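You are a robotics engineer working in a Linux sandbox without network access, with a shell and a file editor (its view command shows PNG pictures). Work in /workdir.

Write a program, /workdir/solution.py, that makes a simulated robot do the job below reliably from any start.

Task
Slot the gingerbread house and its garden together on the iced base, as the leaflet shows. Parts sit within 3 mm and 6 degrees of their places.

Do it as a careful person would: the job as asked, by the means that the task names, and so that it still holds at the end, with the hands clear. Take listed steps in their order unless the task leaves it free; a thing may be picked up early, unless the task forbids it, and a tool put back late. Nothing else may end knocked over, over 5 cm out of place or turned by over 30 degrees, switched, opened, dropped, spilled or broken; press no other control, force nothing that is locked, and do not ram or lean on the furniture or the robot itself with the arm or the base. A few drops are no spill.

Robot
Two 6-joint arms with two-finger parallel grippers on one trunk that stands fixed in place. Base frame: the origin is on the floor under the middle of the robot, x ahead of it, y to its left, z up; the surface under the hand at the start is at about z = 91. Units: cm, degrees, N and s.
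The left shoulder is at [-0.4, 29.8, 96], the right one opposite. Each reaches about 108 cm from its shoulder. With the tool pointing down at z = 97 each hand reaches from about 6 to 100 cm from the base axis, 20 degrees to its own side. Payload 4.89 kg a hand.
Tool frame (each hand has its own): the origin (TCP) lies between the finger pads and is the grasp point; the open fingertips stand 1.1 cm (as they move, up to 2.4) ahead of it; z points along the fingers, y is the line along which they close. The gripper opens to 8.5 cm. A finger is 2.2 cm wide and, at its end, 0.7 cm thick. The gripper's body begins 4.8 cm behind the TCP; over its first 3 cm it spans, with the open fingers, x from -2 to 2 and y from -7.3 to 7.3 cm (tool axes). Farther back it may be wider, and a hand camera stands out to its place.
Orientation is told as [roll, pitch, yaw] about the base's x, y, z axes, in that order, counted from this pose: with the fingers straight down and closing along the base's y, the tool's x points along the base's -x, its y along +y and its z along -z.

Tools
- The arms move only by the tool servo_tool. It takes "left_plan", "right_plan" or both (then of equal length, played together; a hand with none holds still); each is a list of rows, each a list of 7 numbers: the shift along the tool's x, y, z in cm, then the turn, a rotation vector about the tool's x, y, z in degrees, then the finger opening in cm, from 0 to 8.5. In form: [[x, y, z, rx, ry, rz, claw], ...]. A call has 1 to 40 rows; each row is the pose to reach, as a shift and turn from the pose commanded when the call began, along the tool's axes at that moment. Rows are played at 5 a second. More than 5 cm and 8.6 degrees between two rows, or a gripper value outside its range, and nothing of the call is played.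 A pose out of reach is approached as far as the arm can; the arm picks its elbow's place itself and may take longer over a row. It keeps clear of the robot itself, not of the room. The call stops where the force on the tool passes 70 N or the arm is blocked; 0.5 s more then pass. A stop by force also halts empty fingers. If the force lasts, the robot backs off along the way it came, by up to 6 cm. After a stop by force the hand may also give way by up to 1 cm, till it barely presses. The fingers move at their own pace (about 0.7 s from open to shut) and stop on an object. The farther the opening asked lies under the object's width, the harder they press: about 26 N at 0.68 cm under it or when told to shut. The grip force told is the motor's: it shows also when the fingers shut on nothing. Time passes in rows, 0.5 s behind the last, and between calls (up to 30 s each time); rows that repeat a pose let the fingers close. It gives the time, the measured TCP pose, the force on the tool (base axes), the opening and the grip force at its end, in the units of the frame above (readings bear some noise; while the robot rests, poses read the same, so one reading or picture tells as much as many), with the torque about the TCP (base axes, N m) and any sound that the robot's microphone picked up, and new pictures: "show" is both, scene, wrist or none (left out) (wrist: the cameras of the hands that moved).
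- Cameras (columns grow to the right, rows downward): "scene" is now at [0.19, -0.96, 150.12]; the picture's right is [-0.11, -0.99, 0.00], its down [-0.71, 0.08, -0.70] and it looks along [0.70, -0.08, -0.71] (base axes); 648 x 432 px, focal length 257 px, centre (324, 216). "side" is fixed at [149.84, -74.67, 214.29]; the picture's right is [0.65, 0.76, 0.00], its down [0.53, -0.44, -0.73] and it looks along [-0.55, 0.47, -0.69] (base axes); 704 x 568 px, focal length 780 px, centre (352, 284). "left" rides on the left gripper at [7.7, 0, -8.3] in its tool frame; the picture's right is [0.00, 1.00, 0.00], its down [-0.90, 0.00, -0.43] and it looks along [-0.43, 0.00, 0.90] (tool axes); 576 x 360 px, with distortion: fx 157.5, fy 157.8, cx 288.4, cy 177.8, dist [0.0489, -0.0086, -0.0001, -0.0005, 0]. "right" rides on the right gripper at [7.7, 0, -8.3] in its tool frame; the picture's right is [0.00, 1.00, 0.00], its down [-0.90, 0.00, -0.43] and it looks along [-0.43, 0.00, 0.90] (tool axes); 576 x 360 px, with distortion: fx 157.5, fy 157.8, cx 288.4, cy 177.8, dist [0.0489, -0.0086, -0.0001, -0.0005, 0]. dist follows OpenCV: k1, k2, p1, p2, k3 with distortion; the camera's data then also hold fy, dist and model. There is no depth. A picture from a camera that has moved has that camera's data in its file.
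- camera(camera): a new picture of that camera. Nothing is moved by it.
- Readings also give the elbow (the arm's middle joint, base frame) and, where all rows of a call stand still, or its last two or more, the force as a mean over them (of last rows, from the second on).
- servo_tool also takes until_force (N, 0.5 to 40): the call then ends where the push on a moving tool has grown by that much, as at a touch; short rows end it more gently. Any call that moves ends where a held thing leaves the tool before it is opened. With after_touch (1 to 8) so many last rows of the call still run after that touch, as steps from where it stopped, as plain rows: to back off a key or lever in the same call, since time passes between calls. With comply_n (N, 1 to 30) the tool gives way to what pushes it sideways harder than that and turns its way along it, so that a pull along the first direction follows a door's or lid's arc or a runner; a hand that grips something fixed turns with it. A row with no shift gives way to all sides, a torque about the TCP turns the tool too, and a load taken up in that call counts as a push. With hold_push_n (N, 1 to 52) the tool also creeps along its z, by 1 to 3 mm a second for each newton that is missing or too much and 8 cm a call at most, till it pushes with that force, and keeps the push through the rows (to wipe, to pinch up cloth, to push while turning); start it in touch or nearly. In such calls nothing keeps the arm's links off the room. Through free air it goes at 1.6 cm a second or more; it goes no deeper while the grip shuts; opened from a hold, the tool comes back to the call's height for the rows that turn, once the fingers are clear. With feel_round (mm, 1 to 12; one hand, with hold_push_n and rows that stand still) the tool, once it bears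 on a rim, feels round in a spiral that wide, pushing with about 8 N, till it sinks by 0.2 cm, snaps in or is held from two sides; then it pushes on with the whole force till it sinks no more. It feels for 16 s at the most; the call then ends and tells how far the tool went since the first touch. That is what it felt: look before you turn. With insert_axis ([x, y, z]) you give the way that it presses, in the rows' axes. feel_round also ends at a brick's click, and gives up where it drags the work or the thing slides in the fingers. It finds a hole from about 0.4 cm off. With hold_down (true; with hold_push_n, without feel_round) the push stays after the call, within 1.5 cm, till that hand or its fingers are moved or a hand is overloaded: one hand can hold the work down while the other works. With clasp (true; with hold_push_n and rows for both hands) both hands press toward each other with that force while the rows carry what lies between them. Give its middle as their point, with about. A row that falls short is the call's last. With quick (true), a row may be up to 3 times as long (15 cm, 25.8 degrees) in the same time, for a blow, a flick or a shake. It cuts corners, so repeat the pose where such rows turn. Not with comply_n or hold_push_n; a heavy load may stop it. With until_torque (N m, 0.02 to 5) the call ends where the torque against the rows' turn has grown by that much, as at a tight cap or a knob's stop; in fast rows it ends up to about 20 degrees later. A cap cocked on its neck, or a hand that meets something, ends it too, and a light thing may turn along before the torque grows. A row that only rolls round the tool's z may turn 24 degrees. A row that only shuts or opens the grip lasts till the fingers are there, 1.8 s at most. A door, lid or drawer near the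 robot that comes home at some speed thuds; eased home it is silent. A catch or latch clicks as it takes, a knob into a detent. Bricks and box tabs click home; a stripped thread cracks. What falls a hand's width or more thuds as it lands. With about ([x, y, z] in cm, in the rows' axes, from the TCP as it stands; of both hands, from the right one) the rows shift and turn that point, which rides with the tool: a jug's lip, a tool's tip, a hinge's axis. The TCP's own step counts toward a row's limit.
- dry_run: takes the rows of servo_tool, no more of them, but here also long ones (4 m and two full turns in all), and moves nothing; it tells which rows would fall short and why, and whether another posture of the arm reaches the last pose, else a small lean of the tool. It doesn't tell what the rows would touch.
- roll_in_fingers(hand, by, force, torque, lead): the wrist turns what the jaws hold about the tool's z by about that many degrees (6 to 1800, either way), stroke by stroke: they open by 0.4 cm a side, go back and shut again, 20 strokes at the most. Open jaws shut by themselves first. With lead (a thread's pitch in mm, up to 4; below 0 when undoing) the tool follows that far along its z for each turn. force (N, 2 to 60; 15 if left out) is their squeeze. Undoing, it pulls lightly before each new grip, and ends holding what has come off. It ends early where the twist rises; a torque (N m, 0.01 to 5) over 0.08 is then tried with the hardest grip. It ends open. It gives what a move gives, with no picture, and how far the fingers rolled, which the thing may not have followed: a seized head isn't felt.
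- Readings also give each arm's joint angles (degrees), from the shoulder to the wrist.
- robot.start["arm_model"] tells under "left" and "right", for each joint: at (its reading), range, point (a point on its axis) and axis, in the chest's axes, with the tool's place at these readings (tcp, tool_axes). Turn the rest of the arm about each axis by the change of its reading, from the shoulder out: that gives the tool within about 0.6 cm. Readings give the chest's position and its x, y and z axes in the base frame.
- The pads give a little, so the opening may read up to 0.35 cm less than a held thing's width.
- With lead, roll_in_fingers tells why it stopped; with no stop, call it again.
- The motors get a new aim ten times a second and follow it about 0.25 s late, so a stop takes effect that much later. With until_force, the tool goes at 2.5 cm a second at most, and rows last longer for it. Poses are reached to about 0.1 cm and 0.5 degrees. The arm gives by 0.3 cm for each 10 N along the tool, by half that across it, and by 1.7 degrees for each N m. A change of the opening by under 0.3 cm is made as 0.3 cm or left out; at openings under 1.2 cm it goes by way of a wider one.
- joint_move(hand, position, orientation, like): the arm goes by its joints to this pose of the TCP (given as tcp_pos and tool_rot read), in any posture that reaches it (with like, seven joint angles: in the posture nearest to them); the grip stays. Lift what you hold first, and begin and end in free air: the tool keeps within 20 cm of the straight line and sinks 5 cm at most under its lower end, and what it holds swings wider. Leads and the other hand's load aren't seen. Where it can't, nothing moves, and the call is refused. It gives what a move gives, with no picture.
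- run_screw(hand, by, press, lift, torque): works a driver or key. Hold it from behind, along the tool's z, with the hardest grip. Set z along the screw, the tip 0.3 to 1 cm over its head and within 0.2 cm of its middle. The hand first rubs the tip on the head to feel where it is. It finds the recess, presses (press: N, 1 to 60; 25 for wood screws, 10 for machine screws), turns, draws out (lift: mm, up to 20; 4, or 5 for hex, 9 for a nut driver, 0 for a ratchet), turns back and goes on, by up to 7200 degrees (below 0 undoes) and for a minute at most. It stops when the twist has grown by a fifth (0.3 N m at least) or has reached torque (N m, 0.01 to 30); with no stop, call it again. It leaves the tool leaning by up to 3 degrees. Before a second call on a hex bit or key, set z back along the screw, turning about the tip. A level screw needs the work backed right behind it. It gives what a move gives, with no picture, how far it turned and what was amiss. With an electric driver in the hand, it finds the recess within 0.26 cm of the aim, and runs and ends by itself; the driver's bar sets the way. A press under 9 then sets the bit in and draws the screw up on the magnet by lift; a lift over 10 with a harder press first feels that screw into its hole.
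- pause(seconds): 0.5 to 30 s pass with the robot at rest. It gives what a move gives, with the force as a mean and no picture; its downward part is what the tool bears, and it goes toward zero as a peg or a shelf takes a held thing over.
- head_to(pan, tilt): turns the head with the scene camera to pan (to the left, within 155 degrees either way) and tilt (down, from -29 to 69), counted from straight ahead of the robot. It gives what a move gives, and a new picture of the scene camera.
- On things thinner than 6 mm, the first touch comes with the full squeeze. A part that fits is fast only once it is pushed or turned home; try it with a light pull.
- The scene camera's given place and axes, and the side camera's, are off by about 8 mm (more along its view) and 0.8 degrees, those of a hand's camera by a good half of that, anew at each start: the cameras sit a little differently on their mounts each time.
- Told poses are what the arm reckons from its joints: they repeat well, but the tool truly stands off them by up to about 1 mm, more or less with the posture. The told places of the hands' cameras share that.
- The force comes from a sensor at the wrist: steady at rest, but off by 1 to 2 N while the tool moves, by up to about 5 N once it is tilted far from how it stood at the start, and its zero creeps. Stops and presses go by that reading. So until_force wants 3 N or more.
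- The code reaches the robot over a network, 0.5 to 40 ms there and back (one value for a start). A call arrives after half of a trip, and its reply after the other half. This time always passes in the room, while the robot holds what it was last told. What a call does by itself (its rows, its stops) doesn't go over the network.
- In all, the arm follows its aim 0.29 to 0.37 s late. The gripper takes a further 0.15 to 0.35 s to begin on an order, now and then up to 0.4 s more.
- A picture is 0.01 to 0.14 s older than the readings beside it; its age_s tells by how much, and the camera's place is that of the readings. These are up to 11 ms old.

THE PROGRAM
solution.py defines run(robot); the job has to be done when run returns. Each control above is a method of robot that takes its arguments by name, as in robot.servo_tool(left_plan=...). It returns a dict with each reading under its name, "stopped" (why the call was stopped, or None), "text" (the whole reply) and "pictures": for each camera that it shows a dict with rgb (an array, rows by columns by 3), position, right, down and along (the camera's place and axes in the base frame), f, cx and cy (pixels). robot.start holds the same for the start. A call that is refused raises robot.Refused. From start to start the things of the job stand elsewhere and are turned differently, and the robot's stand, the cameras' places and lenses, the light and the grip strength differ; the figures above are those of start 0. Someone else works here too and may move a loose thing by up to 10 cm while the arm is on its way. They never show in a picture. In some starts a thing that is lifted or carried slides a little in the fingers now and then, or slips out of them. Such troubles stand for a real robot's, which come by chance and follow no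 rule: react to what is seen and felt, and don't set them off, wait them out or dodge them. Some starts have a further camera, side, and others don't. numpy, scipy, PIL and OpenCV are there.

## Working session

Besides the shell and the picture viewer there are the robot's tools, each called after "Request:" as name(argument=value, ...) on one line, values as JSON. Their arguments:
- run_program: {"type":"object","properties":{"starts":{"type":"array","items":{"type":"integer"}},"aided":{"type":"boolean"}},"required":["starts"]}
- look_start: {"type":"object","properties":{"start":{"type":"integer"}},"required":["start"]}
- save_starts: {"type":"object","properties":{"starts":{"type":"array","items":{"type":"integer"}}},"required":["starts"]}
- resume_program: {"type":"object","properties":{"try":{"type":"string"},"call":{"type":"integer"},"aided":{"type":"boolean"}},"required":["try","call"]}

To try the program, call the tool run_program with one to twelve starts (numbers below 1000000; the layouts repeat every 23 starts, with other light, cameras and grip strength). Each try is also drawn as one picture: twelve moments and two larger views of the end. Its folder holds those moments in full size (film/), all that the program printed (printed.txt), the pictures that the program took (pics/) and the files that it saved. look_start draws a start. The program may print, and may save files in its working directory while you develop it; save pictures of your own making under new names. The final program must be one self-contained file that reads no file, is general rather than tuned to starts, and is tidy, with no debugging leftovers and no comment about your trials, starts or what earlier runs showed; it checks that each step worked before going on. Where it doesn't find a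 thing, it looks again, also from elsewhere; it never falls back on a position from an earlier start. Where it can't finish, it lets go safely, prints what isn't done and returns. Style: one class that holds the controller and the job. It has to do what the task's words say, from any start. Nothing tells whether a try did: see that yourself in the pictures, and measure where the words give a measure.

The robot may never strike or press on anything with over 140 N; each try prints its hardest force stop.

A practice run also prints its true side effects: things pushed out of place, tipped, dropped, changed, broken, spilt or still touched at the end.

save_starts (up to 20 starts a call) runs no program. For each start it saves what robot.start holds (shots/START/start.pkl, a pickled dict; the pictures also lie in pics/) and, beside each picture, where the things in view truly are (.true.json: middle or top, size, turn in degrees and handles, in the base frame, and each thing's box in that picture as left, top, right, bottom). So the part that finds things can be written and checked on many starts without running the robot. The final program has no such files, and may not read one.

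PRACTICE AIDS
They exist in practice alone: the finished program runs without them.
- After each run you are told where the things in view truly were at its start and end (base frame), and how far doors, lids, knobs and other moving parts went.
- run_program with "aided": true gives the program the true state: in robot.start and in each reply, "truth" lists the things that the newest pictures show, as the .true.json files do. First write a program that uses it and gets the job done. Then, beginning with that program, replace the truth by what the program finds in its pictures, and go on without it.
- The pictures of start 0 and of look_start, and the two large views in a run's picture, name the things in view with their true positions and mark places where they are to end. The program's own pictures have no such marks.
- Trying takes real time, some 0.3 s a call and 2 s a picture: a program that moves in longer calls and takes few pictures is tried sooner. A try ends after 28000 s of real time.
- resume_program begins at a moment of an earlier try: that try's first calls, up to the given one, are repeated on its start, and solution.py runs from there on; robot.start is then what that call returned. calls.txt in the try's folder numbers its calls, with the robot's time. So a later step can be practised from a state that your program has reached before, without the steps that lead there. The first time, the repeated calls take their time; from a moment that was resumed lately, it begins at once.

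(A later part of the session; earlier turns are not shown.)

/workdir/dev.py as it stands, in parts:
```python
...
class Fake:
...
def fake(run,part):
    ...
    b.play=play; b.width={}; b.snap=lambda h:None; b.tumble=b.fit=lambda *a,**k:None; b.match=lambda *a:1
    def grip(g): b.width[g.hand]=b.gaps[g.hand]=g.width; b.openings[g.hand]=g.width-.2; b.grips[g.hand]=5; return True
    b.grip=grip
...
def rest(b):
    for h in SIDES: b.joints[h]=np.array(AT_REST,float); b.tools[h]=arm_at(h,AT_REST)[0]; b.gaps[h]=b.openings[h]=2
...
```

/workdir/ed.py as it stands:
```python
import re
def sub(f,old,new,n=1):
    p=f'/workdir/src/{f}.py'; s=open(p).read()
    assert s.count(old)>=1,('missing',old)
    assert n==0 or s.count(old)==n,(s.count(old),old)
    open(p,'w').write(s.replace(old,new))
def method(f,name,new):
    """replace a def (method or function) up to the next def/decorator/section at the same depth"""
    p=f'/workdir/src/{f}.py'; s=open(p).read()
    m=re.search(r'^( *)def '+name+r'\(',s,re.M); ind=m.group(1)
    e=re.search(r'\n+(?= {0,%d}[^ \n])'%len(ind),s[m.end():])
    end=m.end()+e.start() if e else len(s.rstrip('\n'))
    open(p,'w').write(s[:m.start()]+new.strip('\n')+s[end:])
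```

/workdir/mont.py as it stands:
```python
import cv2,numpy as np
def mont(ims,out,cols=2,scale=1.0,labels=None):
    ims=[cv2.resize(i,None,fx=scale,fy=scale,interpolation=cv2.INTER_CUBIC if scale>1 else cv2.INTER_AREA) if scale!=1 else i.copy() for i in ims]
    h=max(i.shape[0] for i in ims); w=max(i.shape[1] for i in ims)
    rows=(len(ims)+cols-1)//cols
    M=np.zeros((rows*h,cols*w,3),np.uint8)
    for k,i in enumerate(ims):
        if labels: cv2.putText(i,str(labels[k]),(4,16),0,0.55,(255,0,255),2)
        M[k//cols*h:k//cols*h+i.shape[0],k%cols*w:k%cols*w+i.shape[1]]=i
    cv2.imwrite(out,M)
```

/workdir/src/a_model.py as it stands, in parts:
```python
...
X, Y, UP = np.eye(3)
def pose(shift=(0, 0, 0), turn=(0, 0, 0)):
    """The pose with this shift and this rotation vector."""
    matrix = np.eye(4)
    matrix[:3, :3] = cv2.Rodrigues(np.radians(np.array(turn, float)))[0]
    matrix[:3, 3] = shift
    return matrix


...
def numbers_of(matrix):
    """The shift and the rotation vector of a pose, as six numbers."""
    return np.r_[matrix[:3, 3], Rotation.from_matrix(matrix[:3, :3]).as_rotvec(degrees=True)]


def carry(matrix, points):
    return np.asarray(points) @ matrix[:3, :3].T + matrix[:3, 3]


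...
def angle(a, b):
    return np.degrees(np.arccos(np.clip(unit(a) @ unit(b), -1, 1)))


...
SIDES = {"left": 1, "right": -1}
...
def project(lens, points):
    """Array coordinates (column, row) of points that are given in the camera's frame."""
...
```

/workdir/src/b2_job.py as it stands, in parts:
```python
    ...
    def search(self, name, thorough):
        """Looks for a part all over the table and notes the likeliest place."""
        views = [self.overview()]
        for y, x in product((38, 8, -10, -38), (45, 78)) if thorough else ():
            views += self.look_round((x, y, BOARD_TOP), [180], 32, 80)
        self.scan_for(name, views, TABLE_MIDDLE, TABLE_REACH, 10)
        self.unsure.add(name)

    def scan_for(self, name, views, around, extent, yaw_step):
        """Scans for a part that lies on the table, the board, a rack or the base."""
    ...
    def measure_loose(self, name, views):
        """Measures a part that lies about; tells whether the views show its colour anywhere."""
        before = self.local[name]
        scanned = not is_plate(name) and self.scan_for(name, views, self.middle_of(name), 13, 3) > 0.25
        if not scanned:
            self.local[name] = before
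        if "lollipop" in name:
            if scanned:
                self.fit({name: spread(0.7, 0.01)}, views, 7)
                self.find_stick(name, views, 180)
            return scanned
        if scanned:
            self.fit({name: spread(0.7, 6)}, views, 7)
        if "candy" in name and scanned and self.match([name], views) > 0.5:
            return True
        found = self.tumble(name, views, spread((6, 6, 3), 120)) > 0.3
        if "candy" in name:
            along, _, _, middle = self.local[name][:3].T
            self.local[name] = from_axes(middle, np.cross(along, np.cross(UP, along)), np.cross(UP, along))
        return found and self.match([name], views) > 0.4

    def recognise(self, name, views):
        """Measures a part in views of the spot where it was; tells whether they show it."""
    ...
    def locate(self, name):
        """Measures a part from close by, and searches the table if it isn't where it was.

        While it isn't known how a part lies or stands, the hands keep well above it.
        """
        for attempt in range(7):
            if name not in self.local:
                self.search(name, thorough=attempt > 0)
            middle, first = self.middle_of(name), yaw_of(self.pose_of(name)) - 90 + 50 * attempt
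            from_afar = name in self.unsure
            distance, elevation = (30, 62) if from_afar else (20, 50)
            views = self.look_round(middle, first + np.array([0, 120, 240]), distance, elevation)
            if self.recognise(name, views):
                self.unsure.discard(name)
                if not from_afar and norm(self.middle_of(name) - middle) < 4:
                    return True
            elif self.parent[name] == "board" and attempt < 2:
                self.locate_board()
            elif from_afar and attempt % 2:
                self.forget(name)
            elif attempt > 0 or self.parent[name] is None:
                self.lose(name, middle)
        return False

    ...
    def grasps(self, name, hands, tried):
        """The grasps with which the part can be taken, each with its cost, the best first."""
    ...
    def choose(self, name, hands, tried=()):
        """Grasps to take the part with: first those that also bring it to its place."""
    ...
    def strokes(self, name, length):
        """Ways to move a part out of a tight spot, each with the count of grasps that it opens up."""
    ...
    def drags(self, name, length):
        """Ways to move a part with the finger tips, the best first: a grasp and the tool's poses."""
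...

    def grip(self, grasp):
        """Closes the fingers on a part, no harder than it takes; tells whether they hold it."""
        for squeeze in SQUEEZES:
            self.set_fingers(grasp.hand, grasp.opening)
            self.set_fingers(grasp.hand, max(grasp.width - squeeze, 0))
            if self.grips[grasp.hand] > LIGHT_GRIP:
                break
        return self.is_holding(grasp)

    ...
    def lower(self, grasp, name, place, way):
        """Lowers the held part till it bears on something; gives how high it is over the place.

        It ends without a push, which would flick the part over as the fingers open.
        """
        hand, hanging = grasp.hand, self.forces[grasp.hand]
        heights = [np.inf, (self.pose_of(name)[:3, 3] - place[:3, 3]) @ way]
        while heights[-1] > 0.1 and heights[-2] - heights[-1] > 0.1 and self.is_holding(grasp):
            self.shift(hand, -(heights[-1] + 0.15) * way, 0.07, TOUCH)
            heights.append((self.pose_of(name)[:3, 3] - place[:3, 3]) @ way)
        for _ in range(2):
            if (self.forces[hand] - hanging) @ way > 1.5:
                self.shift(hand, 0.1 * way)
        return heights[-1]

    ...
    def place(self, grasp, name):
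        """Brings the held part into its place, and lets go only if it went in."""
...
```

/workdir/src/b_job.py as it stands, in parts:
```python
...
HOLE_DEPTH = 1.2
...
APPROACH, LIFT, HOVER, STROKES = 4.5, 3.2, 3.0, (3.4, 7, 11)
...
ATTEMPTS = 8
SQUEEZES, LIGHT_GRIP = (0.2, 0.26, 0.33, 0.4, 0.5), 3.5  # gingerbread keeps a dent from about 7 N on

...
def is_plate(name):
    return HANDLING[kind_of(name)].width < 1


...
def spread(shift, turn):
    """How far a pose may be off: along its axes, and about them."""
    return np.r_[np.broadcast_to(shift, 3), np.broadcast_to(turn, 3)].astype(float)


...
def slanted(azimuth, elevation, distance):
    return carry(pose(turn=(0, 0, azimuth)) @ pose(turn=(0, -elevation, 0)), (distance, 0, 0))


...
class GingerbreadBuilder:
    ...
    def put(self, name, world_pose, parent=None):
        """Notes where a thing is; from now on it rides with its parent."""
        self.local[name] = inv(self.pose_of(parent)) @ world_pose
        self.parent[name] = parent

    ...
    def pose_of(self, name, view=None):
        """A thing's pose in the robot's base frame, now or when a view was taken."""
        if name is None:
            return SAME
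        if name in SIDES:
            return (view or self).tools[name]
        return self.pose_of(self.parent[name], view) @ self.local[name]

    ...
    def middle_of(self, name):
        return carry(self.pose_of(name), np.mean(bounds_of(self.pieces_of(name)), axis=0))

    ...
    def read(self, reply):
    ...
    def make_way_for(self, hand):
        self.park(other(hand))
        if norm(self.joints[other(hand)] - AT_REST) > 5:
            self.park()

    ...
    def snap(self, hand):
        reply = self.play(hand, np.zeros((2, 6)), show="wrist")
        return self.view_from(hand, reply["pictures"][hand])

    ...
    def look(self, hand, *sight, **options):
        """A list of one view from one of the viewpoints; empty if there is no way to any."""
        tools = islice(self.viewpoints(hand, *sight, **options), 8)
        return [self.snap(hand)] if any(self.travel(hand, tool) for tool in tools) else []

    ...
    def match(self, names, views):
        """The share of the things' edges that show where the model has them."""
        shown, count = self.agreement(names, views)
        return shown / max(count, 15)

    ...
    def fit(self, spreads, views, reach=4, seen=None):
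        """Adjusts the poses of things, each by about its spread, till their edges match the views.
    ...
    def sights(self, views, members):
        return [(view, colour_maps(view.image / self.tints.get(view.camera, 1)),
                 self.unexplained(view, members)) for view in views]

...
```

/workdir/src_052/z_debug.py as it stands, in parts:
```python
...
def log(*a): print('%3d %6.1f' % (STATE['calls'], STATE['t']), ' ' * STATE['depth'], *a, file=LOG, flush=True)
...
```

```bash
cd /workdir; awk '$1>=590' runs/056_start115/log.txt | grep -v "scan#\|set_fingers\|recognise_base.* True" | sed 's/  */ /g' | cut -c1-165 | uniq | sed -n '/yellow/,$p' | head -50
```

```text
647 2223.7 find_stick#129 yellow lollipop 2.24 [0.6 0.84 0.8 ] mid [ 48.64 -25.42 92.55] yaw 112.1 tilt 102.5 
647 2223.7 recognise#130 yellow lollipop True mid [ 48.64 -25.42 92.55] yaw 112.1 tilt 102.5 [0.86, 0.95, 1.0] 
652 2245.8 take yellow lollipop right True gap 2.21 grip 4.3 lean 31 joints [ 8. -7. 144. 167. 94. 6.] F [-0.91 0.86 -1.11] 
671 2305.2 find_stick#131 yellow lollipop 2.37 [0.62 0.42 0.5 0.06 0.09 0.52 0.17] [-0.1 -0.02 0.05 -0.71 2.32 -0.16] 
671 2305.2 measure_stick yellow lollipop True at [ 37.02 -23.99 98.97] way [-0.91 -0.26 0.32] (6s)
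675 2329.1 measure_held#133 yellow lollipop True slip [-0.1 -0.02 0.05 -0.71 2.32 -0.16] [0.93] 
677 2333.1 measure_held#135 yellow lollipop True slip [-0.1 -0.02 0.05 -0.71 2.32 -0.16] [0.87] 
683 2341.4 align right yellow lollipop foot [-0.04 0.01 -0.02] turn [-0.01 0.51 0.61] F [ 1.98 -2.19 -2.73] 
684 2344.0 STOP stopped in row 11 (right hand): touch; the commanded pose now lies on the row's line, as far along as the tool got
685 2345.4 STOP stopped in row 4 (right hand): touch; the commanded pose now lies on the row's line, as far along as the tool got
685 2345.4 lower yellow lollipop height 1.11 F [ 2.1 -1.2 -1.5] grip 3.4 
688 2349.7 measure_held#137 yellow lollipop True slip [-0.1 -0.02 0.05 -0.71 2.32 -0.16] [0.77] 
694 2357.9 align right yellow lollipop foot [-0.02 -0.05 0.13] turn [-0.07 0.41 -0.05] F [ 1.93 -1.85 -2.99] 
695 2361.4 STOP stopped in row 15 (right hand): touch; the commanded pose now lies on the row's line, as far along as the tool got
696 2364.3 STOP stopped in row 12 (right hand): touch; the commanded pose now lies on the row's line, as far along as the tool got
697 2366.3 STOP stopped in row 8 (right hand): the held thing left the tool; the commanded pose is now the measured one
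697 2366.3 lower yellow lollipop height -0.23 F [ 2.1 -1.76 -1.83] grip 0.0 
698 2367.4 measure_held#139 yellow lollipop False slip [-0.1 -0.02 0.05 -0.71 2.32 -0.16] [0.0] 
699 2370.2 find_stick#140 yellow lollipop 0.21 [0.21] [-0.08 0. 0.06 -2.68 2.39 -6.07] 
699 2370.2 measure_stick yellow lollipop False at [57.25 -4.87 98.54] way [-0.91 -0.26 0.32] 
699 2370.2 place yellow lollipop False lean 72 joints [ 8. 45. 61. 41. 48. 2.] (11s)
699 2370.2 lower yellow lollipop height 5.27 F [ 2.02 -1.77 -2.41] grip 0.0 
701 2376.4 let_go yellow lollipop mid [55.89 -3.93 95.98] yaw -13.6 tilt 0.5 
701 2376.4 set_down yellow lollipop mid [55.89 -3.93 95.98] yaw -13.6 tilt 0.5 
707 2391.6 find_stick#142 yellow lollipop 1.86 [0.7 0.72 0.43] mid [52.98 -4.11 95.59] yaw 16.6 tilt 84.4 
707 2391.6 recognise#143 yellow lollipop True mid [52.98 -4.11 95.59] yaw 16.6 tilt 84.4 [0.82, 1.0, 0.0] 
713 2408.4 find_stick#145 yellow lollipop 0.28 [0.28 0. 0. ] mid [47.45 -2.67 93.99] yaw 42.4 tilt 175.3 
713 2408.4 recognise#146 yellow lollipop False mid [47.45 -2.67 93.99] yaw 42.4 tilt 175.3 [0.0, 0.0, 0.0] 
719 2422.4 find_stick#148 yellow lollipop 1.97 [0.74 0.58 0.65] mid [52.96 -4.1 95.36] yaw 7.2 tilt 80.4 
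719 2422.4 recognise#149 yellow lollipop True mid [52.96 -4.1 95.36] yaw 7.2 tilt 80.4 [0.93, 0.0, 0.78] 
725 2437.6 find_stick#151 yellow lollipop 0.46 [0.1 0. 0.36] mid [50.14 -2.48 93.45] yaw 107.1 tilt 118.3 
725 2437.6 recognise#152 yellow lollipop False mid [50.14 -2.48 93.45] yaw 107.1 tilt 118.3 [0.0, 0.0, 0.0] 
731 2451.4 find_stick#154 yellow lollipop 2.02 [0.66 0.75 0.61] mid [52.98 -4.08 95.52] yaw 13.8 tilt 82.9 
731 2451.4 recognise#155 yellow lollipop True mid [52.98 -4.08 95.52] yaw 13.8 tilt 82.9 [0.0, 1.0, 1.0] 
737 2466.3 find_stick#157 yellow lollipop 0.35 [0. 0.35 0. ] mid [50.34 -2.18 93.16] yaw 97.1 tilt 125.5 
737 2466.3 recognise#158 yellow lollipop False mid [50.34 -2.18 93.16] yaw 97.1 tilt 125.5 [0.0, 0.0, 0.0] 
743 2479.2 find_stick#160 yellow lollipop 2.06 [0.74 0.68 0.65] mid [53. -4.03 95.41] yaw -0.4 tilt 77.9 
743 2479.2 recognise#161 yellow lollipop True mid [53. -4.03 95.41] yaw -0.4 tilt 77.9 [0.86, 0.85, 0.0] 
743 2479.2 assemble yellow lollipop ==== False (24s)
```

View /workdir/runs/056_start115/film.png

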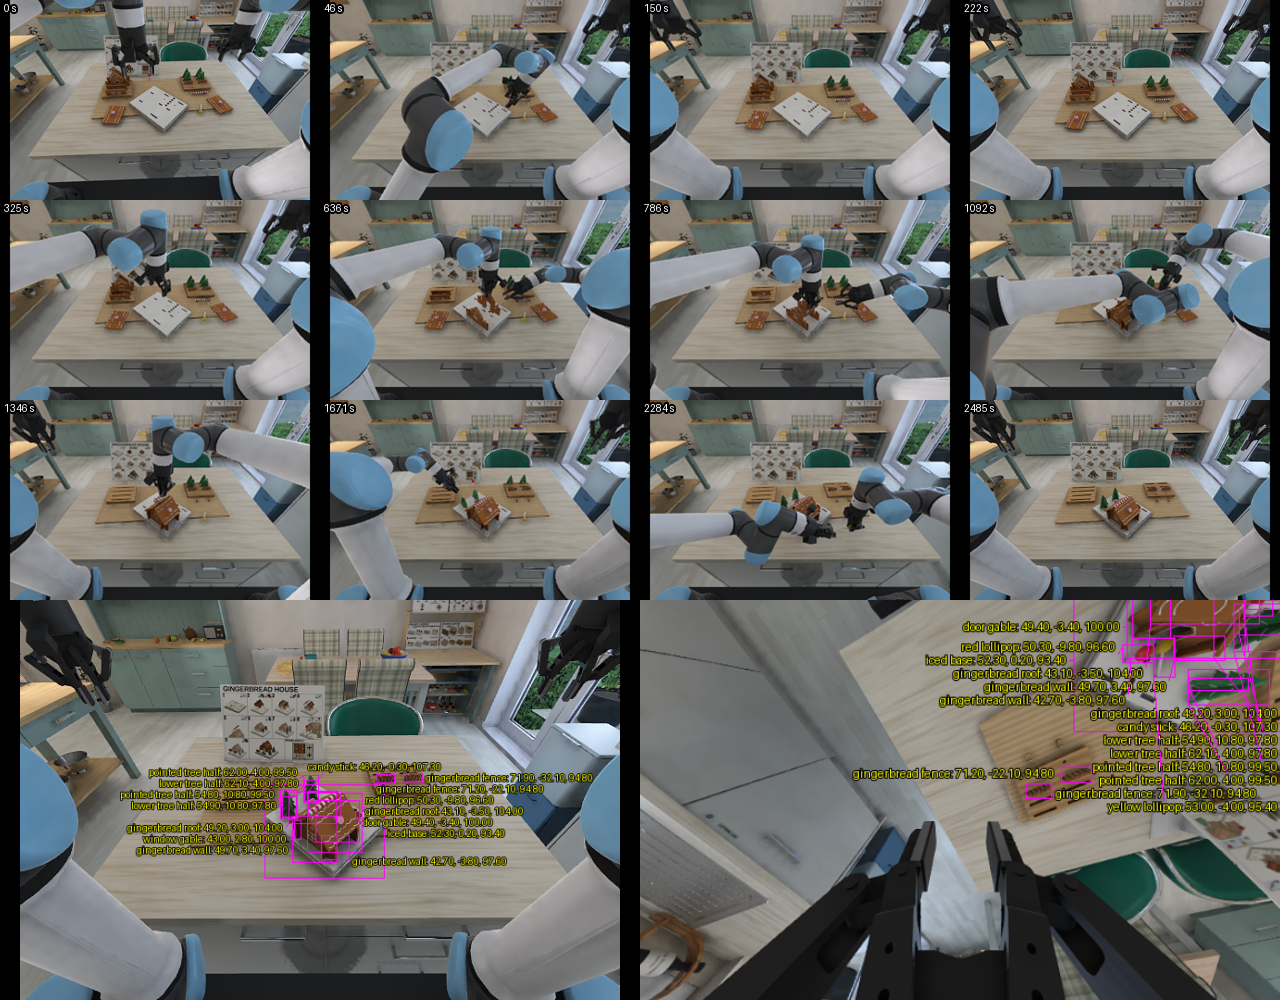

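```bash
cd /workdir && sed -n '/    def scan(/,/    def tumble/p' src/b_job.py; sed -n '/    def agreement/,/    def scan(/p' src/b_job.py | head -50; cat > t115.py <<'EOF'
from dev import *
ims=[]
for i in (146,152):
    b,views,S=snap('056_start115',i,'before'); n='yellow lollipop'
    b.put(n,pose((52.6,-4.1,95.65)))
    for v in views:
        im=cv2.resize(np.clip(v.image[:,:,::-1],0,255).astype(np.uint8),None,fx=1,fy=1)
        q=project(v.lens,carry(inv(b.pose_of(v.camera,v)),np.array([52.6,-4.1,95.65])))
        cv2.circle(im,tuple(int(x) for x in q),22,(255,0,255),1); ims.append(im[40:320,130:450])
cv2.imwrite('v.png',np.vstack([np.hstack(ims[:3]),np.hstack(ims[3:])]))
EOF
timeout 100 python3 t115.py
```

```text
    def scan(self, name, views, around, extent, heights, yaws, attitude=SAME):
        """Tries a thing all over an area and leaves it where its colours fit best; gives that fit."""
        cell = 0.4
        self.put(name, SAME)
        members = self.riders(name) + ([] if name == "board" else [name])
        probes = [(colour, carry(attitude, points), weight)
                  for colour, points, weight in self.probes(name, members)]
        border = int(max(norm(points[:, :2], axis=1).max() for _, points, _ in probes) / cell) + 2
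        counts = (np.broadcast_to(extent, 2) / cell).astype(int)
        grid = np.stack(np.meshgrid(*[centre + cell * np.arange(-n - border, n + border + 1)
                                      for centre, n in zip(around[:2], counts)], indexing="ij"), -1)
        rows, columns = 2 * counts + 1
        places = grid[border:-border, border:-border].reshape(-1, 2)
        sights = self.sights(views, members)

        @lru_cache(maxsize=None)
        def layer(colour, z):
            total, weight = np.zeros(grid.shape[:2], np.float32), 0.15 * np.sqrt(len(views))
            for view, maps, mask in sights:
                seen = carry(inv(self.pose_of(view.camera, view)),
                             np.dstack([grid, np.full(grid.shape[:2], z)]))
                pixels = project(view.lens, seen)
                shows = (unit(seen)[..., 2] > 0.42) * sample(mask, pixels)
                total, weight = total + shows * sample(maps[colour], pixels), weight + shows
            return total / (weight + 1e-6)

        best = (-np.inf,)
        for height, yaw in product(heights, yaws):
            score = np.zeros((rows, columns), np.float32)
            for colour, points, weight in probes:
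                for x, y, z in carry(pose((0, 0, height), (0, 0, yaw)), points):
                    i, j = border + round(x / cell), border + round(y / cell)
                    score += weight * layer(colour, round(z * 2) / 2)[i:i + rows, j:j + columns]
            if score.max() > best[0]:
                best = score.max(), pose((*places[score.argmax()], height), (0, 0, yaw))
        self.put(name, best[1] @ attitude)
        return best[0]

    def tumble(self, name, views, doubt):
    def agreement(self, names, views):
        """How many points on the things' edges show where the model has them, and how many should."""
        pairs = self.pair_edges(names, views, 2)
        return (sum((np.abs(self.edge_errors(edges)) < 0.8).sum() for edges in pairs),
                sum(edges.count for edges in pairs))

    def match(self, names, views):
        """The share of the things' edges that show where the model has them."""
        shown, count = self.agreement(names, views)
        return shown / max(count, 15)

    def choose_pose(self, name, choices, merit):
        """Gives a thing that one of some poses (on its parent) that has the most merit, and gives that."""
        merits = []
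        for self.local[name] in choices:
            merits.append(merit())
        self.local[name] = choices[np.argmax(merits)]
        return max(merits)

    def fit(self, spreads, views, reach=4, seen=None):
        """Adjusts the poses of things, each by about its spread, till their edges match the views.

        What rides with a hand is adjusted along the tool's axes, all else along its own.
        """
        before = {name: self.local[name] for name in spreads}
        numbers = np.zeros(6 * len(spreads))

        def errors(trial):
            for name, six in zip(spreads, trial.reshape(-1, 6)):
                in_hand = self.parent[name] in SIDES
                self.local[name] = step(six) @ before[name] if in_hand else before[name] @ step(six)
            return np.concatenate([self.edge_errors(edges) for edges in pairs])

        for width in [r for r in (12, 7, 4) if r <= reach] + [2.5, 2]:
            pairs = self.pair_edges(seen or spreads, views, width)
            if pairs:
                numbers = solve(errors, np.concatenate(list(spreads.values())), numbers)
                errors(numbers)

    # ------------------------------------------------------------ finding by colours

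    def note_tint(self, view):
        """Takes a camera's colour cast from the base, which is white."""
        to_camera = inv(self.pose_of(view.camera, view)) @ self.pose_of("base")
        points = np.array(list(product(range(-12, 13, 2), range(-8, 9, 2), [0])))
        white = np.median(sample(view.image, project(view.lens, carry(to_camera, points))[None])[0], axis=0)
        self.tints[view.camera] = (white + 1) / (white.mean() + 1)

    def probes(self, name, members):
        """Points in and round a thing (its own frame) that should show a colour, or should not."""
```

View /workdir/v.png

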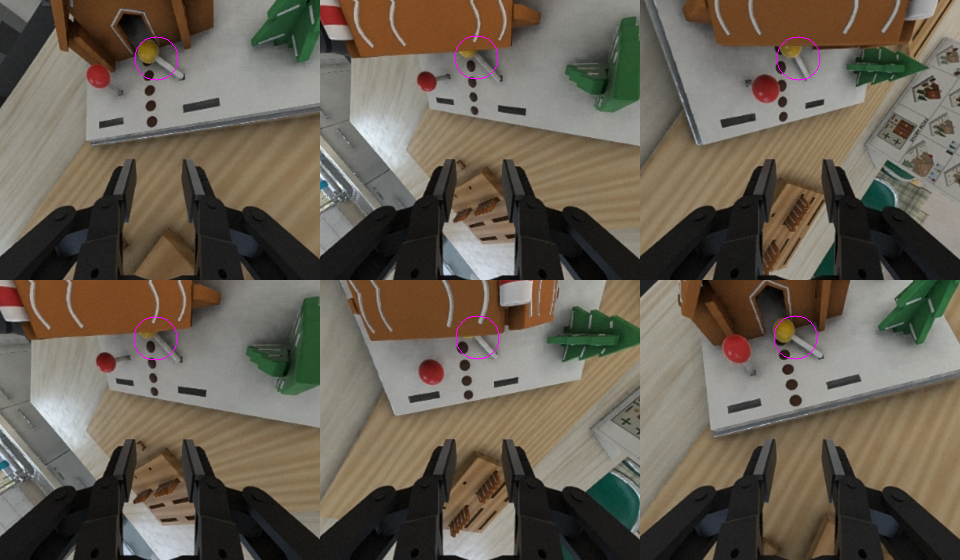

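```bash
cd /workdir; grep -h "take .* lollipop.* True" runs/05[26]_*/log.txt runs/045_*/log.txt | awk '{for(i=1;i<=NF;i++) if($i=="grip") printf "%s ", $(i+1)}'; echo; grep -h "set_fingers.*ask 1\.[6-9]" runs/056_start1[12]*/log.txt | sed 's/  */ /g' | cut -d' ' -f4- | head -24 | tr '\n' ';'; echo; grep -c "left the tool" runs/04[25]_*/log.txt runs/05[26]_*/log.txt | grep -v ":0" | tr '\n' ' '; grep -h -A1 "left the tool" runs/04[25]_*/log.txt runs/05[26]_*/log.txt | grep -v "left the tool\|^--" | sed 's/  */ /g' | cut -c1-100
```

```text
8.1 8.2 8.4 5.7 8.1 6.4 7.0 6.3 5.6 8.4 8.3 5.4 4.9 4.4 5.6 6.7 7.3 5.8 5.4 12.1 6.8 8.8 9.7 4.3 5.1 6.7 8.7 11.1 5.0 6.5 6.5 3.7 4.3 4.0 3.9 3.9 7.1 5.3 6.0 7.3 5.9 5.0 4.3 5.0 6.6 7.1 8.0 5.9 6.8 7.8 5.3 5.2 7.9 7.5 5.8 8.5 7.7 9.6 6.0 6.9 4.9 4.9 8.0 6.5 6.1 5.8 7.7 7.2 6.9 7.8 6.1 5.0 4.8 10.0 8.7 7.0 5.4 5.2 5.5 7.7 5.5 4.5 4.0 5.2 7.9 6.2 4.5 4.6 3.7 5.5 7.5 6.8 6.2 6.4 8.4 8.1 8.3 5.6 4.2 7.2 5.8 7.9 8.4 8.7 6.9 5.9 4.1 5.9 10.3 7.0 7.1 
left ask 1.85 gap 2.08 grip 5.1 ;right ask 1.85 gap 2.08 grip 5.6 ;right ask 1.95 gap 2.28 grip 5.0 ;right ask 1.95 gap 2.21 grip 4.3 ;left ask 1.85 gap 2.09 grip 5.6 ;right ask 1.85 gap 2.09 grip 5.3 ;right ask 1.95 gap 2.23 grip 5.0 ;left ask 1.95 gap 2.23 grip 6.6 ;left ask 1.95 gap 2.23 grip 7.1 ;right ask 1.95 gap 2.28 grip 8.0 ;left ask 1.85 gap 2.08 grip 6.5 ;right ask 1.85 gap 2.08 grip 7.9 ;right ask 1.95 gap 2.28 grip 5.9 ;right ask 1.95 gap 2.24 grip 6.8 ;left ask 1.95 gap 2.24 grip 7.8 ;left ask 1.85 gap 2.07 grip 6.9 ;right ask 1.85 gap 2.07 grip 6.1 ;left ask 1.85 gap 2.07 grip 6.0 ;left ask 1.95 gap 2.21 grip 5.3 ;right ask 1.95 gap 2.21 grip 5.2 ;left ask 1.95 gap 2.21 grip 7.9 ;left ask 1.95 gap 2.24 grip 7.5 ;left ask 1.95 gap 2.24 grip 5.8 ;left ask 1.85 gap 2.07 grip 6.7 ;
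runs/042_start68/log.txt:1 runs/042_start69/log.txt:2 runs/042_start70/log.txt:1 runs/042_start74/log.txt:1 runs/042_start78/log.txt:1 runs/042_start79/log.txt:1 runs/042_start80/log.txt:1 runs/042_start85/log.txt:1 runs/045_start86/log.txt:1 runs/045_start89/log.txt:1 runs/045_start91/log.txt:1 runs/052_start87/log.txt:1 runs/052_start94/log.txt:1 runs/052_start96/log.txt:1 runs/056_start115/log.txt:1 runs/056_start116/log.txt:2 runs/056_start117/log.txt:1 runs/056_start118/log.txt:1 runs/056_start122/log.txt:1 runs/056_start126/log.txt:2 runs/056_start130/log.txt:1 runs/056_start135/log.txt:1 636 2239.8 travel left FAILED to [ 49. -18. 100.14] 
563 1929.0 travel right FAILED to [37. 18. 99.] 
658 2232.2 travel right FAILED to [ 37. -24. 99.] 
694 2404.3 place fence 1 False lean 0 joints [ 10. 42. 54. 96. 90. -84.] 
355 1245.5 place candy stick False lean 0 joints [ 9. 16. 98. 113. 90. 88.] 
322 1123.7 place roof 2 False lean 7 joints [ 3. -14. 130. 123. 90. 76.] 
634 2189.5 travel right FAILED to [ 37. -18. 99.] 
242 805.3 recognise_base#55 True mid [49.84 1.33 93.38] yaw 69.4 tilt 4.4 [0.9, 0.8, 0.99] 
349 1236.1 travel left FAILED to [ 48.38 17.46 113.13] 
380 1386.1 place candy stick False lean 0 joints [ 7. 23. 86. 110. 90. 101.] 
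238 809.3 travel left FAILED to [ 52.08 23.12 111.11] 
634 2259.2 travel left FAILED to [ 49. -18. 100.17] 
352 1221.0 travel right FAILED to [ 51.49 15.26 113.09] 
352 1232.7 travel right FAILED to [ 72.21 6.11 113.1 ] 
480 1642.7 place pointed tree half 1 False lean 10 joints [ 9. 41. 48. 91. 80. -79.] 
697 2366.3 lower yellow lollipop height -0.23 F [ 2.1 -1.76 -1.83] grip 0.0 
124 432.3 travel left FAILED to [ 74.16 12.62 109.54] 
162 572.4 hand_over window gable left -> right (8s)
799 2669.1 travel right FAILED to [ 59.35 -0.18 102.28] 
771 2633.6 travel right FAILED to [ 52.43 11.57 104.55] 
309 1104.8 place roof 2 False lean 1 joints [ -5. 6. 108. 114. 90. -88.] 
648 2245.5 travel right FAILED to [ 37. -24. 99.] 
686 2372.4 travel right FAILED to [ 37. -27. 99.] 
653 2297.9 travel left FAILED to [ 37. -12. 99.] 
623 2152.8 travel right FAILED to [37. -9. 99.] 
```

```bash
cd /workdir && python3 - <<'EOF'
import glob,re,collections
C=collections.Counter()
for f in glob.glob('runs/045_*/log.txt')+glob.glob('runs/05[26]_*/log.txt'):
    L=open(f).read().split('\n'); stops=[]; on=False
    for l in L:
        if ' align ' in l: stops=[]; on='lollipop' in l
        elif 'STOP' in l and on: stops.append(int(re.search(r'row (\d+)',l).group(1)))
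        elif ' lower ' in l and 'height' in l and on:
            h=float(re.search(r'height (\S+)',l).group(1)); on=False
            C[('in' if h<.35 else 'rim', tuple(stops) if h<.35 else len(stops))]+=1
for k,v in sorted(C.items(),key=str): print(k,v)
EOF
grep -n "self.grip(\|look_round(" src/b*.py | cut -c1-140; grep -n "grip" src/z_debug.py | cut -c1-100
```

```text
('in', ()) 31
('in', (10, 17, 4)) 1
('in', (11,)) 1
('in', (15, 12, 8)) 1
('in', (25,)) 2
('in', (26,)) 2
('in', (27,)) 6
('in', (28,)) 9
('in', (29,)) 8
('in', (30,)) 7
('in', (31,)) 3
('rim', 2) 26
('rim', 3) 1
src/b2_job.py:23:        views = self.look_round(np.array(around), (160, 200), distance, 35)
src/b2_job.py:73:                     for view in self.look_round(carry(before, rack), (turn + 150, turn + 260), 27, 60)]
src/b2_job.py:84:            views += self.look_round((x, y, BOARD_TOP), [180], 32, 80)
src/b2_job.py:171:            views = self.look_round(middle, first + np.array([0, 120, 240]), distance, elevation)
src/b2_job.py:473:        if short < 0.55 and self.grip(grasp):
src/b2_job.py:827:            views = self.look_round(self.middle_of("base") + 5 * UP, facing + np.arange(20, 360, 72), 27, 45)
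src/b_job.py:435:    def look_round(self, point, azimuths, distance, elevation):
33:                SNAPS.append(dict(what=name, args=[x for x in a if isinstance(x, str)], views=lig
54:    h = g.hand; HOLD[n] = g.hold; return h + ' MAKESHIFT' * g.makeshift + ' %s gap %.2f grip %.1f
63:traced('lower', lambda s, r, g, n, *a: 'height %.2f F %s grip %.1f' % (r, s.forces[g.hand], s.gri
64:traced('set_fingers', lambda s, r, h, o: 'ask %.2f gap %.2f grip %.1f' % (o, s.gaps[h], s.grips[h
```

```bash
cd /workdir && cp -r src src_056 && cat > e1.py <<'EOF'
from ed import *
sub('b2_job','''            heights.append((self.pose_of(name)[:3, 3] - place[:3, 3]) @ way)
''','''            heights.append((self.pose_of(name)[:3, 3] - place[:3, 3]) @ way)
            if "lollipop" in name and heights[-1] < HOLE_DEPTH:  # another push would pop it out of the fingers
                break
''')
sub('b2_job','def grip(self, grasp):','def grip(self, grasp, name):')
sub('b2_job','self.grip(grasp):','self.grip(grasp, name):')
sub('b2_job','> LIGHT_GRIP:','> (FIRM_GRIP if "lollipop" in name else LIGHT_GRIP):')
sub('b_job','''SQUEEZES, LIGHT_GRIP = (0.2, 0.26, 0.33, 0.4, 0.5), 3.5  # gingerbread keeps a dent from about 7 N on''',
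'''SQUEEZES = (0.2, 0.26, 0.33, 0.4, 0.5)
LIGHT_GRIP, FIRM_GRIP = 3.5, 5  # gingerbread keeps a dent from about 7 N on''')
method('b_job','look_round','''
    def look_round(self, point, azimuths, distance, elevation, clear_to=7, most=None):
        """Views of the point from several sides, taken by the nearer hand."""
        hand = "left" if point[1] > 0 else "right"
        self.make_way_for(hand)
        views = (view for azimuth in azimuths for view in
                 self.look(hand, point, [slanted(azimuth, elevation, distance)], clear_to=clear_to))
        return list(islice(views, most))
''')
sub('b2_job','''            distance, elevation = (30, 62) if from_afar else (20, 50)
            views = self.look_round(middle, first + np.array([0, 120, 240]), distance, elevation)
''','''            clear_to = 3.3 if "lollipop" in name and self.parent[name] is None and attempt < 5 else 7
            sight = (30, 62, 7) if from_afar else (20, 50, clear_to)
            views = self.look_round(middle, first + np.array([0, 120, 240, 60, 180, 300]), *sight, most=3)
''')
sub('b2_job','''        before = self.local[name]
        scanned = not is_plate(name) and self.scan_for(name, views, self.middle_of(name), 13, 3) > 0.25
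''','''        before = self.local[name]
        scanned = not is_plate(name) and self.scan_for(name, views, self.middle_of(name), 13, 3) > 0.25
''')
EOF
python3 e1.py; sed -i 's/def grip(g):/def grip(g,n):/' dev.py synth.py; cat > t115.py <<'EOF'
from dev import *
n='yellow lollipop'
b0,views,S=snap('056_start115',161,'after')
b=fake('056_start115',n); b.local,b.parent=b0.local,b0.parent
print(numbers_of(inv(b.pose_of('base'))@b.pose_of(n)))
b.snap=lambda h: b.pose_of(h+' camera')[:3,3]
for first in (0,50,100):
    rest(b); m=b.middle_of(n); t=time.time()
    V=b.look_round(m,first+np.array([0,120,240,60,180,300]),20,50,3.3,most=3)
    print([(carry(inv(b.pose_of('base')),v)).round().tolist() for v in V],'%.0fs'%(time.time()-t))
rest(b); t=time.time()
print(len(b.grasps(n,SIDES,())),[(q.hand,round(angle((b.pose_of(n)@q.hold)[:3,2],-UP))) for q in islice(b.choose(n,SIDES),3)],'%.0fs'%(time.time()-t))
for l in STROKES[:2]: print(l,[(q.hand,q.opening) for q,T in islice(b.drags(n,l),2)],'%.0fs'%(time.time()-t))
EOF
timeout 400 python3 t115.py; grep -n "^69[89] \|^70[0-3] " runs/056_start115/calls.txt
```

```text
[ -3.9   -2.11   1.35 -31.26 -73.53 -38.89]
[[6.0, -13.0, 16.0], [8.0, -2.0, 18.0], [-15.0, -7.0, 16.0]] 0s
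[[8.0, -2.0, 18.0], [-8.0, -2.0, 20.0], [-8.0, -15.0, 16.0]] 0s
[[8.0, -2.0, 18.0], [-15.0, -2.0, 16.0], [3.0, -15.0, 16.0]] 0s
0 [] 1s
3.4 [('right', 0), ('left', 0)] 10s
7 [] 18s
698:698 2367.4 s servo_tool
699:699 2370.2 s servo_tool
700:700 2372.9 s servo_tool
701:701 2376.4 s servo_tool
702:702 2380.9 s servo_tool
703:703 2381.9 s servo_tool
```

```bash
cd /workdir && ./mks 056_start115 143 "yellow lollipop" 707
```

```text
{'left': 1.9, 'right': 3.6}
```

Request:
resume_program(try="056_start115", call=707, aided=true)

```text
start 115: the program ran to its end; ended at 2683 s after 94 calls; force stops 0; side effects: none; picture: runs/057_start115/film.png
truly, at the start (base frame, cm): iced base middle [52.3, 0.2, 93.4], turned 46.0 degrees; window gable middle [75.7, 28.3, 99.1], turned -86.0 degrees; door gable middle [71.3, 28.0, 99.1], turned -86.0 degrees; gingerbread wall middle [66.8, 27.7, 95.5], turned -86.0 degrees; gingerbread roof middle [46.6, 26.1, 93.5], turned -97.0 degrees; gingerbread wall middle [62.3, 27.5, 95.5], turned -86.0 degrees; gingerbread roof middle [52.2, -37.9, 93.5], turned -70.0 degrees; candy stick middle [62.4, -27.7, 93.6], turned 4.0 degrees; lower tree half middle [75.4, -21.8, 96.9], turned -86.0 degrees; lower tree half middle [76.1, -31.8, 96.9], turned -86.0 degrees; pointed tree half middle [79.6, -21.5, 97.4], turned -86.0 degrees; pointed tree half middle [80.3, -31.5, 97.4], turned -86.0 degrees; gingerbread fence middle [71.2, -22.1, 94.8], turned -86.0 degrees; gingerbread fence middle [71.9, -32.1, 94.8], turned -86.0 degrees; red lollipop middle [81.2, 6.4, 94.2], turned 178.0 degrees; yellow lollipop middle [48.7, -25.4, 92.5], turned 42.0 degrees
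truly, at the end (base frame, cm): iced base middle [52.3, 0.2, 93.4], turned 46.0 degrees; window gable middle [43.0, 2.8, 100.0], turned 46.0 degrees; door gable middle [49.4, -3.4, 100.0], turned 46.0 degrees; gingerbread wall middle [49.7, 3.4, 97.6], turned 136.0 degrees; gingerbread roof middle [43.1, -3.5, 104.0], turned -134.0 degrees; gingerbread wall middle [42.7, -3.8, 97.6], turned 136.0 degrees; gingerbread roof middle [49.2, 3.0, 104.0], turned 46.0 degrees; candy stick middle [46.2, -0.3, 107.3], turned -134.0 degrees; lower tree half middle [54.9, 10.8, 97.8], turned 46.0 degrees; lower tree half middle [62.1, 4.0, 97.8], turned 46.0 degrees; pointed tree half middle [54.8, 10.8, 99.5], turned 136.0 degrees; pointed tree half middle [62.0, 4.0, 99.5], turned 136.0 degrees; gingerbread fence middle [71.2, -22.1, 94.8], turned -86.0 degrees; gingerbread fence middle [71.9, -32.1, 94.8], turned -86.0 degrees; red lollipop middle [50.3, -9.8, 96.6], turned -136.0 degrees; yellow lollipop middle [53.0, -4.0, 95.4], turned 118.0 degrees
Not done: yellow lollipop, fence 1, fence 2
cpu 81
```

```bash
cd /workdir; cut -c1-220 runs/057_start115/log.txt | grep -v "scan#\|recognise_base\|set_fingers\|find_stick\|measure_held" | sed 's/  */ /g' | cut -c1-140 | sed -n '1,/assemble yellow/p' | head -50
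```

```text
714 2408.4 recognise#2 yellow lollipop False mid [50.7 -2.24 93.18] yaw 94.4 tilt 126.1 [0.0, 0.0, 0.0] 
720 2421.9 recognise#5 yellow lollipop True mid [53.01 -4.07 95.51] yaw -0.5 tilt 79.8 [0.96, 0.0, 0.75] 
726 2438.5 recognise#8 yellow lollipop True mid [52.92 -4. 95.43] yaw 5.3 tilt 83.5 [0.93, 0.6, 1.0] 
727 2444.6 reach_for yellow lollipop NO GRASP 
727 2444.6 drag yellow lollipop None F [ 0. -0.2 0.4] (28s)
733 2489.5 recognise#11 yellow lollipop False mid [50.26 -4.93 93.47] yaw 166.8 tilt 137.4 [0.0, 0.0, 0.0] 
739 2501.2 recognise#14 yellow lollipop True mid [52.99 -4.12 95.52] yaw 13.7 tilt 84.9 [0.0, 0.86, 0.94] 
745 2513.8 recognise#17 yellow lollipop False mid [50.54 -4.58 93.21] yaw -147.9 tilt 127.0 [0.0, 0.0, 0.0] 
751 2526.1 recognise#20 yellow lollipop True mid [52.99 -4.12 95.57] yaw 13.2 tilt 84.5 [1.0, 0.94, 0.0] 
757 2540.3 recognise#23 yellow lollipop True mid [52.93 -4.04 95.44] yaw 2.5 tilt 83.0 [0.0, 0.97, 0.97] 
758 2546.7 reach_for yellow lollipop NO GRASP 
758 2546.7 drag yellow lollipop None F [ 0.3 -0.4 -0.1] (29s)
764 2592.3 recognise#26 yellow lollipop False mid [50.53 -4.55 93.17] yaw -152.8 tilt 125.5 [0.0, 0.0, 0.0] 
770 2603.7 recognise#29 yellow lollipop True mid [53. -4.08 95.44] yaw -2.7 tilt 78.5 [0.0, 0.89, 0.97] 
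776 2619.3 recognise#32 yellow lollipop False mid [47.98 -4.47 93.87] yaw 110.3 tilt 159.4 [0.0, 0.0, 0.0] 
782 2631.2 recognise#35 yellow lollipop True mid [52.97 -4.05 95.37] yaw 0.3 tilt 80.2 [0.0, 0.84, 0.93] 
788 2649.0 recognise#38 yellow lollipop False mid [49.95 -4.25 93.67] yaw 115.1 tilt 109.4 [0.0, 0.0, 0.0] 
794 2661.9 recognise#41 yellow lollipop True mid [52.95 -4.08 95.47] yaw 22.9 tilt 85.0 [0.9, 0.8, 0.0] 
800 2676.6 recognise#44 yellow lollipop False mid [49.27 -4.84 94.17] yaw 72.9 tilt 125.8 [0.0, 0.0, 0.0] 
800 2676.6 assemble yellow lollipop ==== False (79s)
```

```bash
cd /workdir && grep "scan#1[0]\|scan#[01] \|FAILED" runs/057_start115/log.txt | head -5 | cut -c1-150; sed -n '/    def probes/,/    def scan(/p' src/b_job.py; cat > t115.py <<'EOF'
from dev import *
n='yellow lollipop'
ims=[]
for i in (2,11,17):
    b,views,S=snap('057_start115',i,'before')
    print(i,b.middle_of(n),'match',[round(b.match([n],[v]),2) for v in views],end=' ')
    b.fit({n:spread(.4,.01)},views,4); print(b.pose_of(n)[:3,3],[round(b.match([n],[v]),2) for v in views],b.match([n],views))
    if i==11:
      for v,maps,mask in b.sights(views,[n]):
        q=project(v.lens,carry(inv(b.pose_of(v.camera,v)),b.pose_of(n)[:3,3])).astype(int)
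        f=lambda im:cv2.resize(cv2.copyMakeBorder(im,70,70,70,70,0)[q[1]:q[1]+140,q[0]:q[0]+140],None,fx=2,fy=2)
        ims.append(np.vstack([f(np.clip(v.image[:,:,::-1],0,255).astype(np.uint8)),f(np.dstack([mask*80,maps['yellow']*255,maps['yellow']*255]).astype(np.uint8))]))
cv2.imwrite('v.png',np.hstack(ims))
EOF
timeout 100 python3 t115.py
```

```text
714 2408.4    scan#0 yellow lollipop 0.62 mid [49.38 -1.31 90.  ] yaw 0.0 tilt 0.0 
    def probes(self, name, members):
        """Points in and round a thing (its own frame) that should show a colour, or should not."""
        inside, outside = {}, {}
        flat = Y if name in PLACES and is_plate(name) else UP
        for member in members:
            at = inv(self.pose_of(name)) @ self.pose_of(member)
            for p in self.pieces_of(member):
                colour, spokes = list(COLOURS)[p.colour], p.points - p.centre
                if colour not in ("wood", "shade", "stick", "paper", "unknown"):
                    inside.setdefault(colour, []).append(carry(at, p.centre + 0.7 * spokes))
                    if member == name and colour != "white" and name != "leaflet":
                        around = p.points + 0.8 * unit(spokes * (1 - flat))
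                        outside.setdefault(colour, []).extend(
                            point for point in around[:, None]
                            if len(self.pieces_of(name)) < 3
                            or distance_to(self.pieces_of(name), point, np.zeros(1), 1) > 0.3)
        probes = []
        for groups, weight in ((inside, 1), (outside, -0.7)):
            for colour, points in groups.items():
                points = np.vstack(points)
                points = points[np.random.default_rng(0).permutation(len(points))[:60]]
                probes.append((colour, points, weight / len(points) / len(inside)))
        return probes

    def unexplained(self, view, members):
        """A mask of the pixels that show neither a hand nor a part other than these."""
        mask = np.ones(view.image.shape[:2], np.float32)
        for name in [*SIDES, *{*PLACES, "leaflet"}.intersection(self.local).difference(members)]:
            to_camera = inv(self.pose_of(view.camera, view)) @ self.pose_of(name, view)
            for p in self.pieces_of(name, view):
                seen = carry(to_camera, np.vstack([p.corners, p.points]))
                seen = seen[unit(seen)[:, 2] > 0.3]
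                if len(seen) and norm(carry(to_camera, p.centre)) > 3:
                    outline = cv2.convexHull(project(view.lens, seen).round().astype(np.int32))
                    cv2.fillConvexPoly(mask, outline, 0)
        return cv2.erode(mask, np.ones((3, 3)))

    def sights(self, views, members):
        return [(view, colour_maps(view.image / self.tints.get(view.camera, 1)),
                 self.unexplained(view, members)) for view in views]

    def scan(self, name, views, around, extent, heights, yaws, attitude=SAME):
2 [52.98 -4.11 95.59] match [np.float64(0.83), np.float64(0.67), 0.0] [50.93 -4.01 95.68] [np.float64(0.9), np.float64(0.67), 0.0] 0.8703703703703703
11 [52.92 -4.   95.43] match [np.float64(0.91), np.float64(0.92), 0.0] [50.94 -4.01 95.66] [np.float64(0.89), np.float64(0.95), 0.0] 0.9156626506024096
17 [52.99 -4.12 95.52] match [np.float64(0.92), np.float64(0.2), np.float64(0.74)] [50.95 -4.01 95.69] [np.float64(0.94), 0.0, np.float64(1.0)] 0.974025974025974
```

View /workdir/v.png

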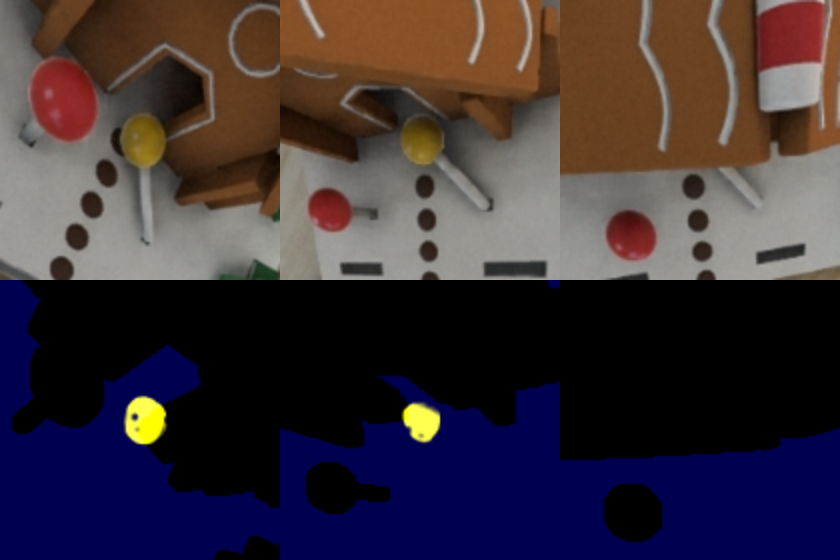

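```bash
cd /workdir && cat > e1.py <<'EOF'
from ed import *
sub('b2_job','''        before = self.local[name]
        scanned = not is_plate(name) and self.scan_for(name, views, self.middle_of(name), 13, 3) > 0.25
''','''        before, unmoved = self.local[name], False
        if "lollipop" in name:
            self.fit({name: spread(0.4, 0.01)}, views, 4)
            unmoved = sum(self.match([name], [view]) > 0.6 for view in views) > 1
        scanned = unmoved or not is_plate(name) and self.scan_for(name, views, self.middle_of(name), 13, 3) > 0.25
''')
EOF
python3 e1.py; cat > t115.py <<'EOF'
from dev import *
n='yellow lollipop'
for i in (2,11,17):
    b,views,S=snap('057_start115',i,'before')
    print(b.recognise(n,views),numbers_of(inv(b.pose_of('base'))@b.pose_of(n))[:3],(inv(b.pose_of('base'))@b.pose_of(n))[:3,2])
for i in (8,23):
  b0,views,S=snap('057_start115',i,'after')
  b=fake('056_start115',n); b.local,b.parent=b0.local,b0.parent; rest(b); t=time.time()
  Bi=inv(b.pose_of('base')); print(numbers_of(Bi@b.pose_of(n))[:3],(Bi@b.pose_of(n))[:3,2])
  st=b.strokes(n,3.4); print([(c,(Bi[:3,:3]@w).round(1).tolist()) for c,w in st],'%.0fs'%(time.time()-t))
  b.strokes=lambda *a:st
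  print([(q.hand,q.opening,(Bi@T[0])[:3,2].round(2).tolist()) for q,T in islice(b.drags(n,3.4),3)],'%.0fs'%(time.time()-t))
  g=b.grasps(n,SIDES,(None,None)); print(len(g),len(list(b.choose(n,SIDES,(None,None)))))
EOF
timeout 300 python3 t115.py
```

```text
True [-3.96 -2.    1.2 ] [-0.73  0.63  0.26]
True [-3.95 -2.02  1.18] [-0.68  0.73  0.11]
True [-3.94 -2.03  1.22] [-0.67  0.74  0.09]
[-3.93 -2.    1.17] [-0.68  0.73  0.11]
[(6, [0.8, -0.7, 0.0]), (6, [-0.7, -0.8, -0.0]), (25, [-0.2, -1.0, -0.0]), (24, [0.3, -0.9, 0.0])] 4s
[] 11s
0 0
[-3.96 -2.04  1.2 ] [-0.68  0.72  0.12]
[(7, [0.7, -0.7, 0.0]), (3, [-0.7, -0.7, -0.0]), (25, [-0.2, -1.0, -0.0]), (24, [0.3, -1.0, 0.0])] 4s
[] 11s
0 0
```

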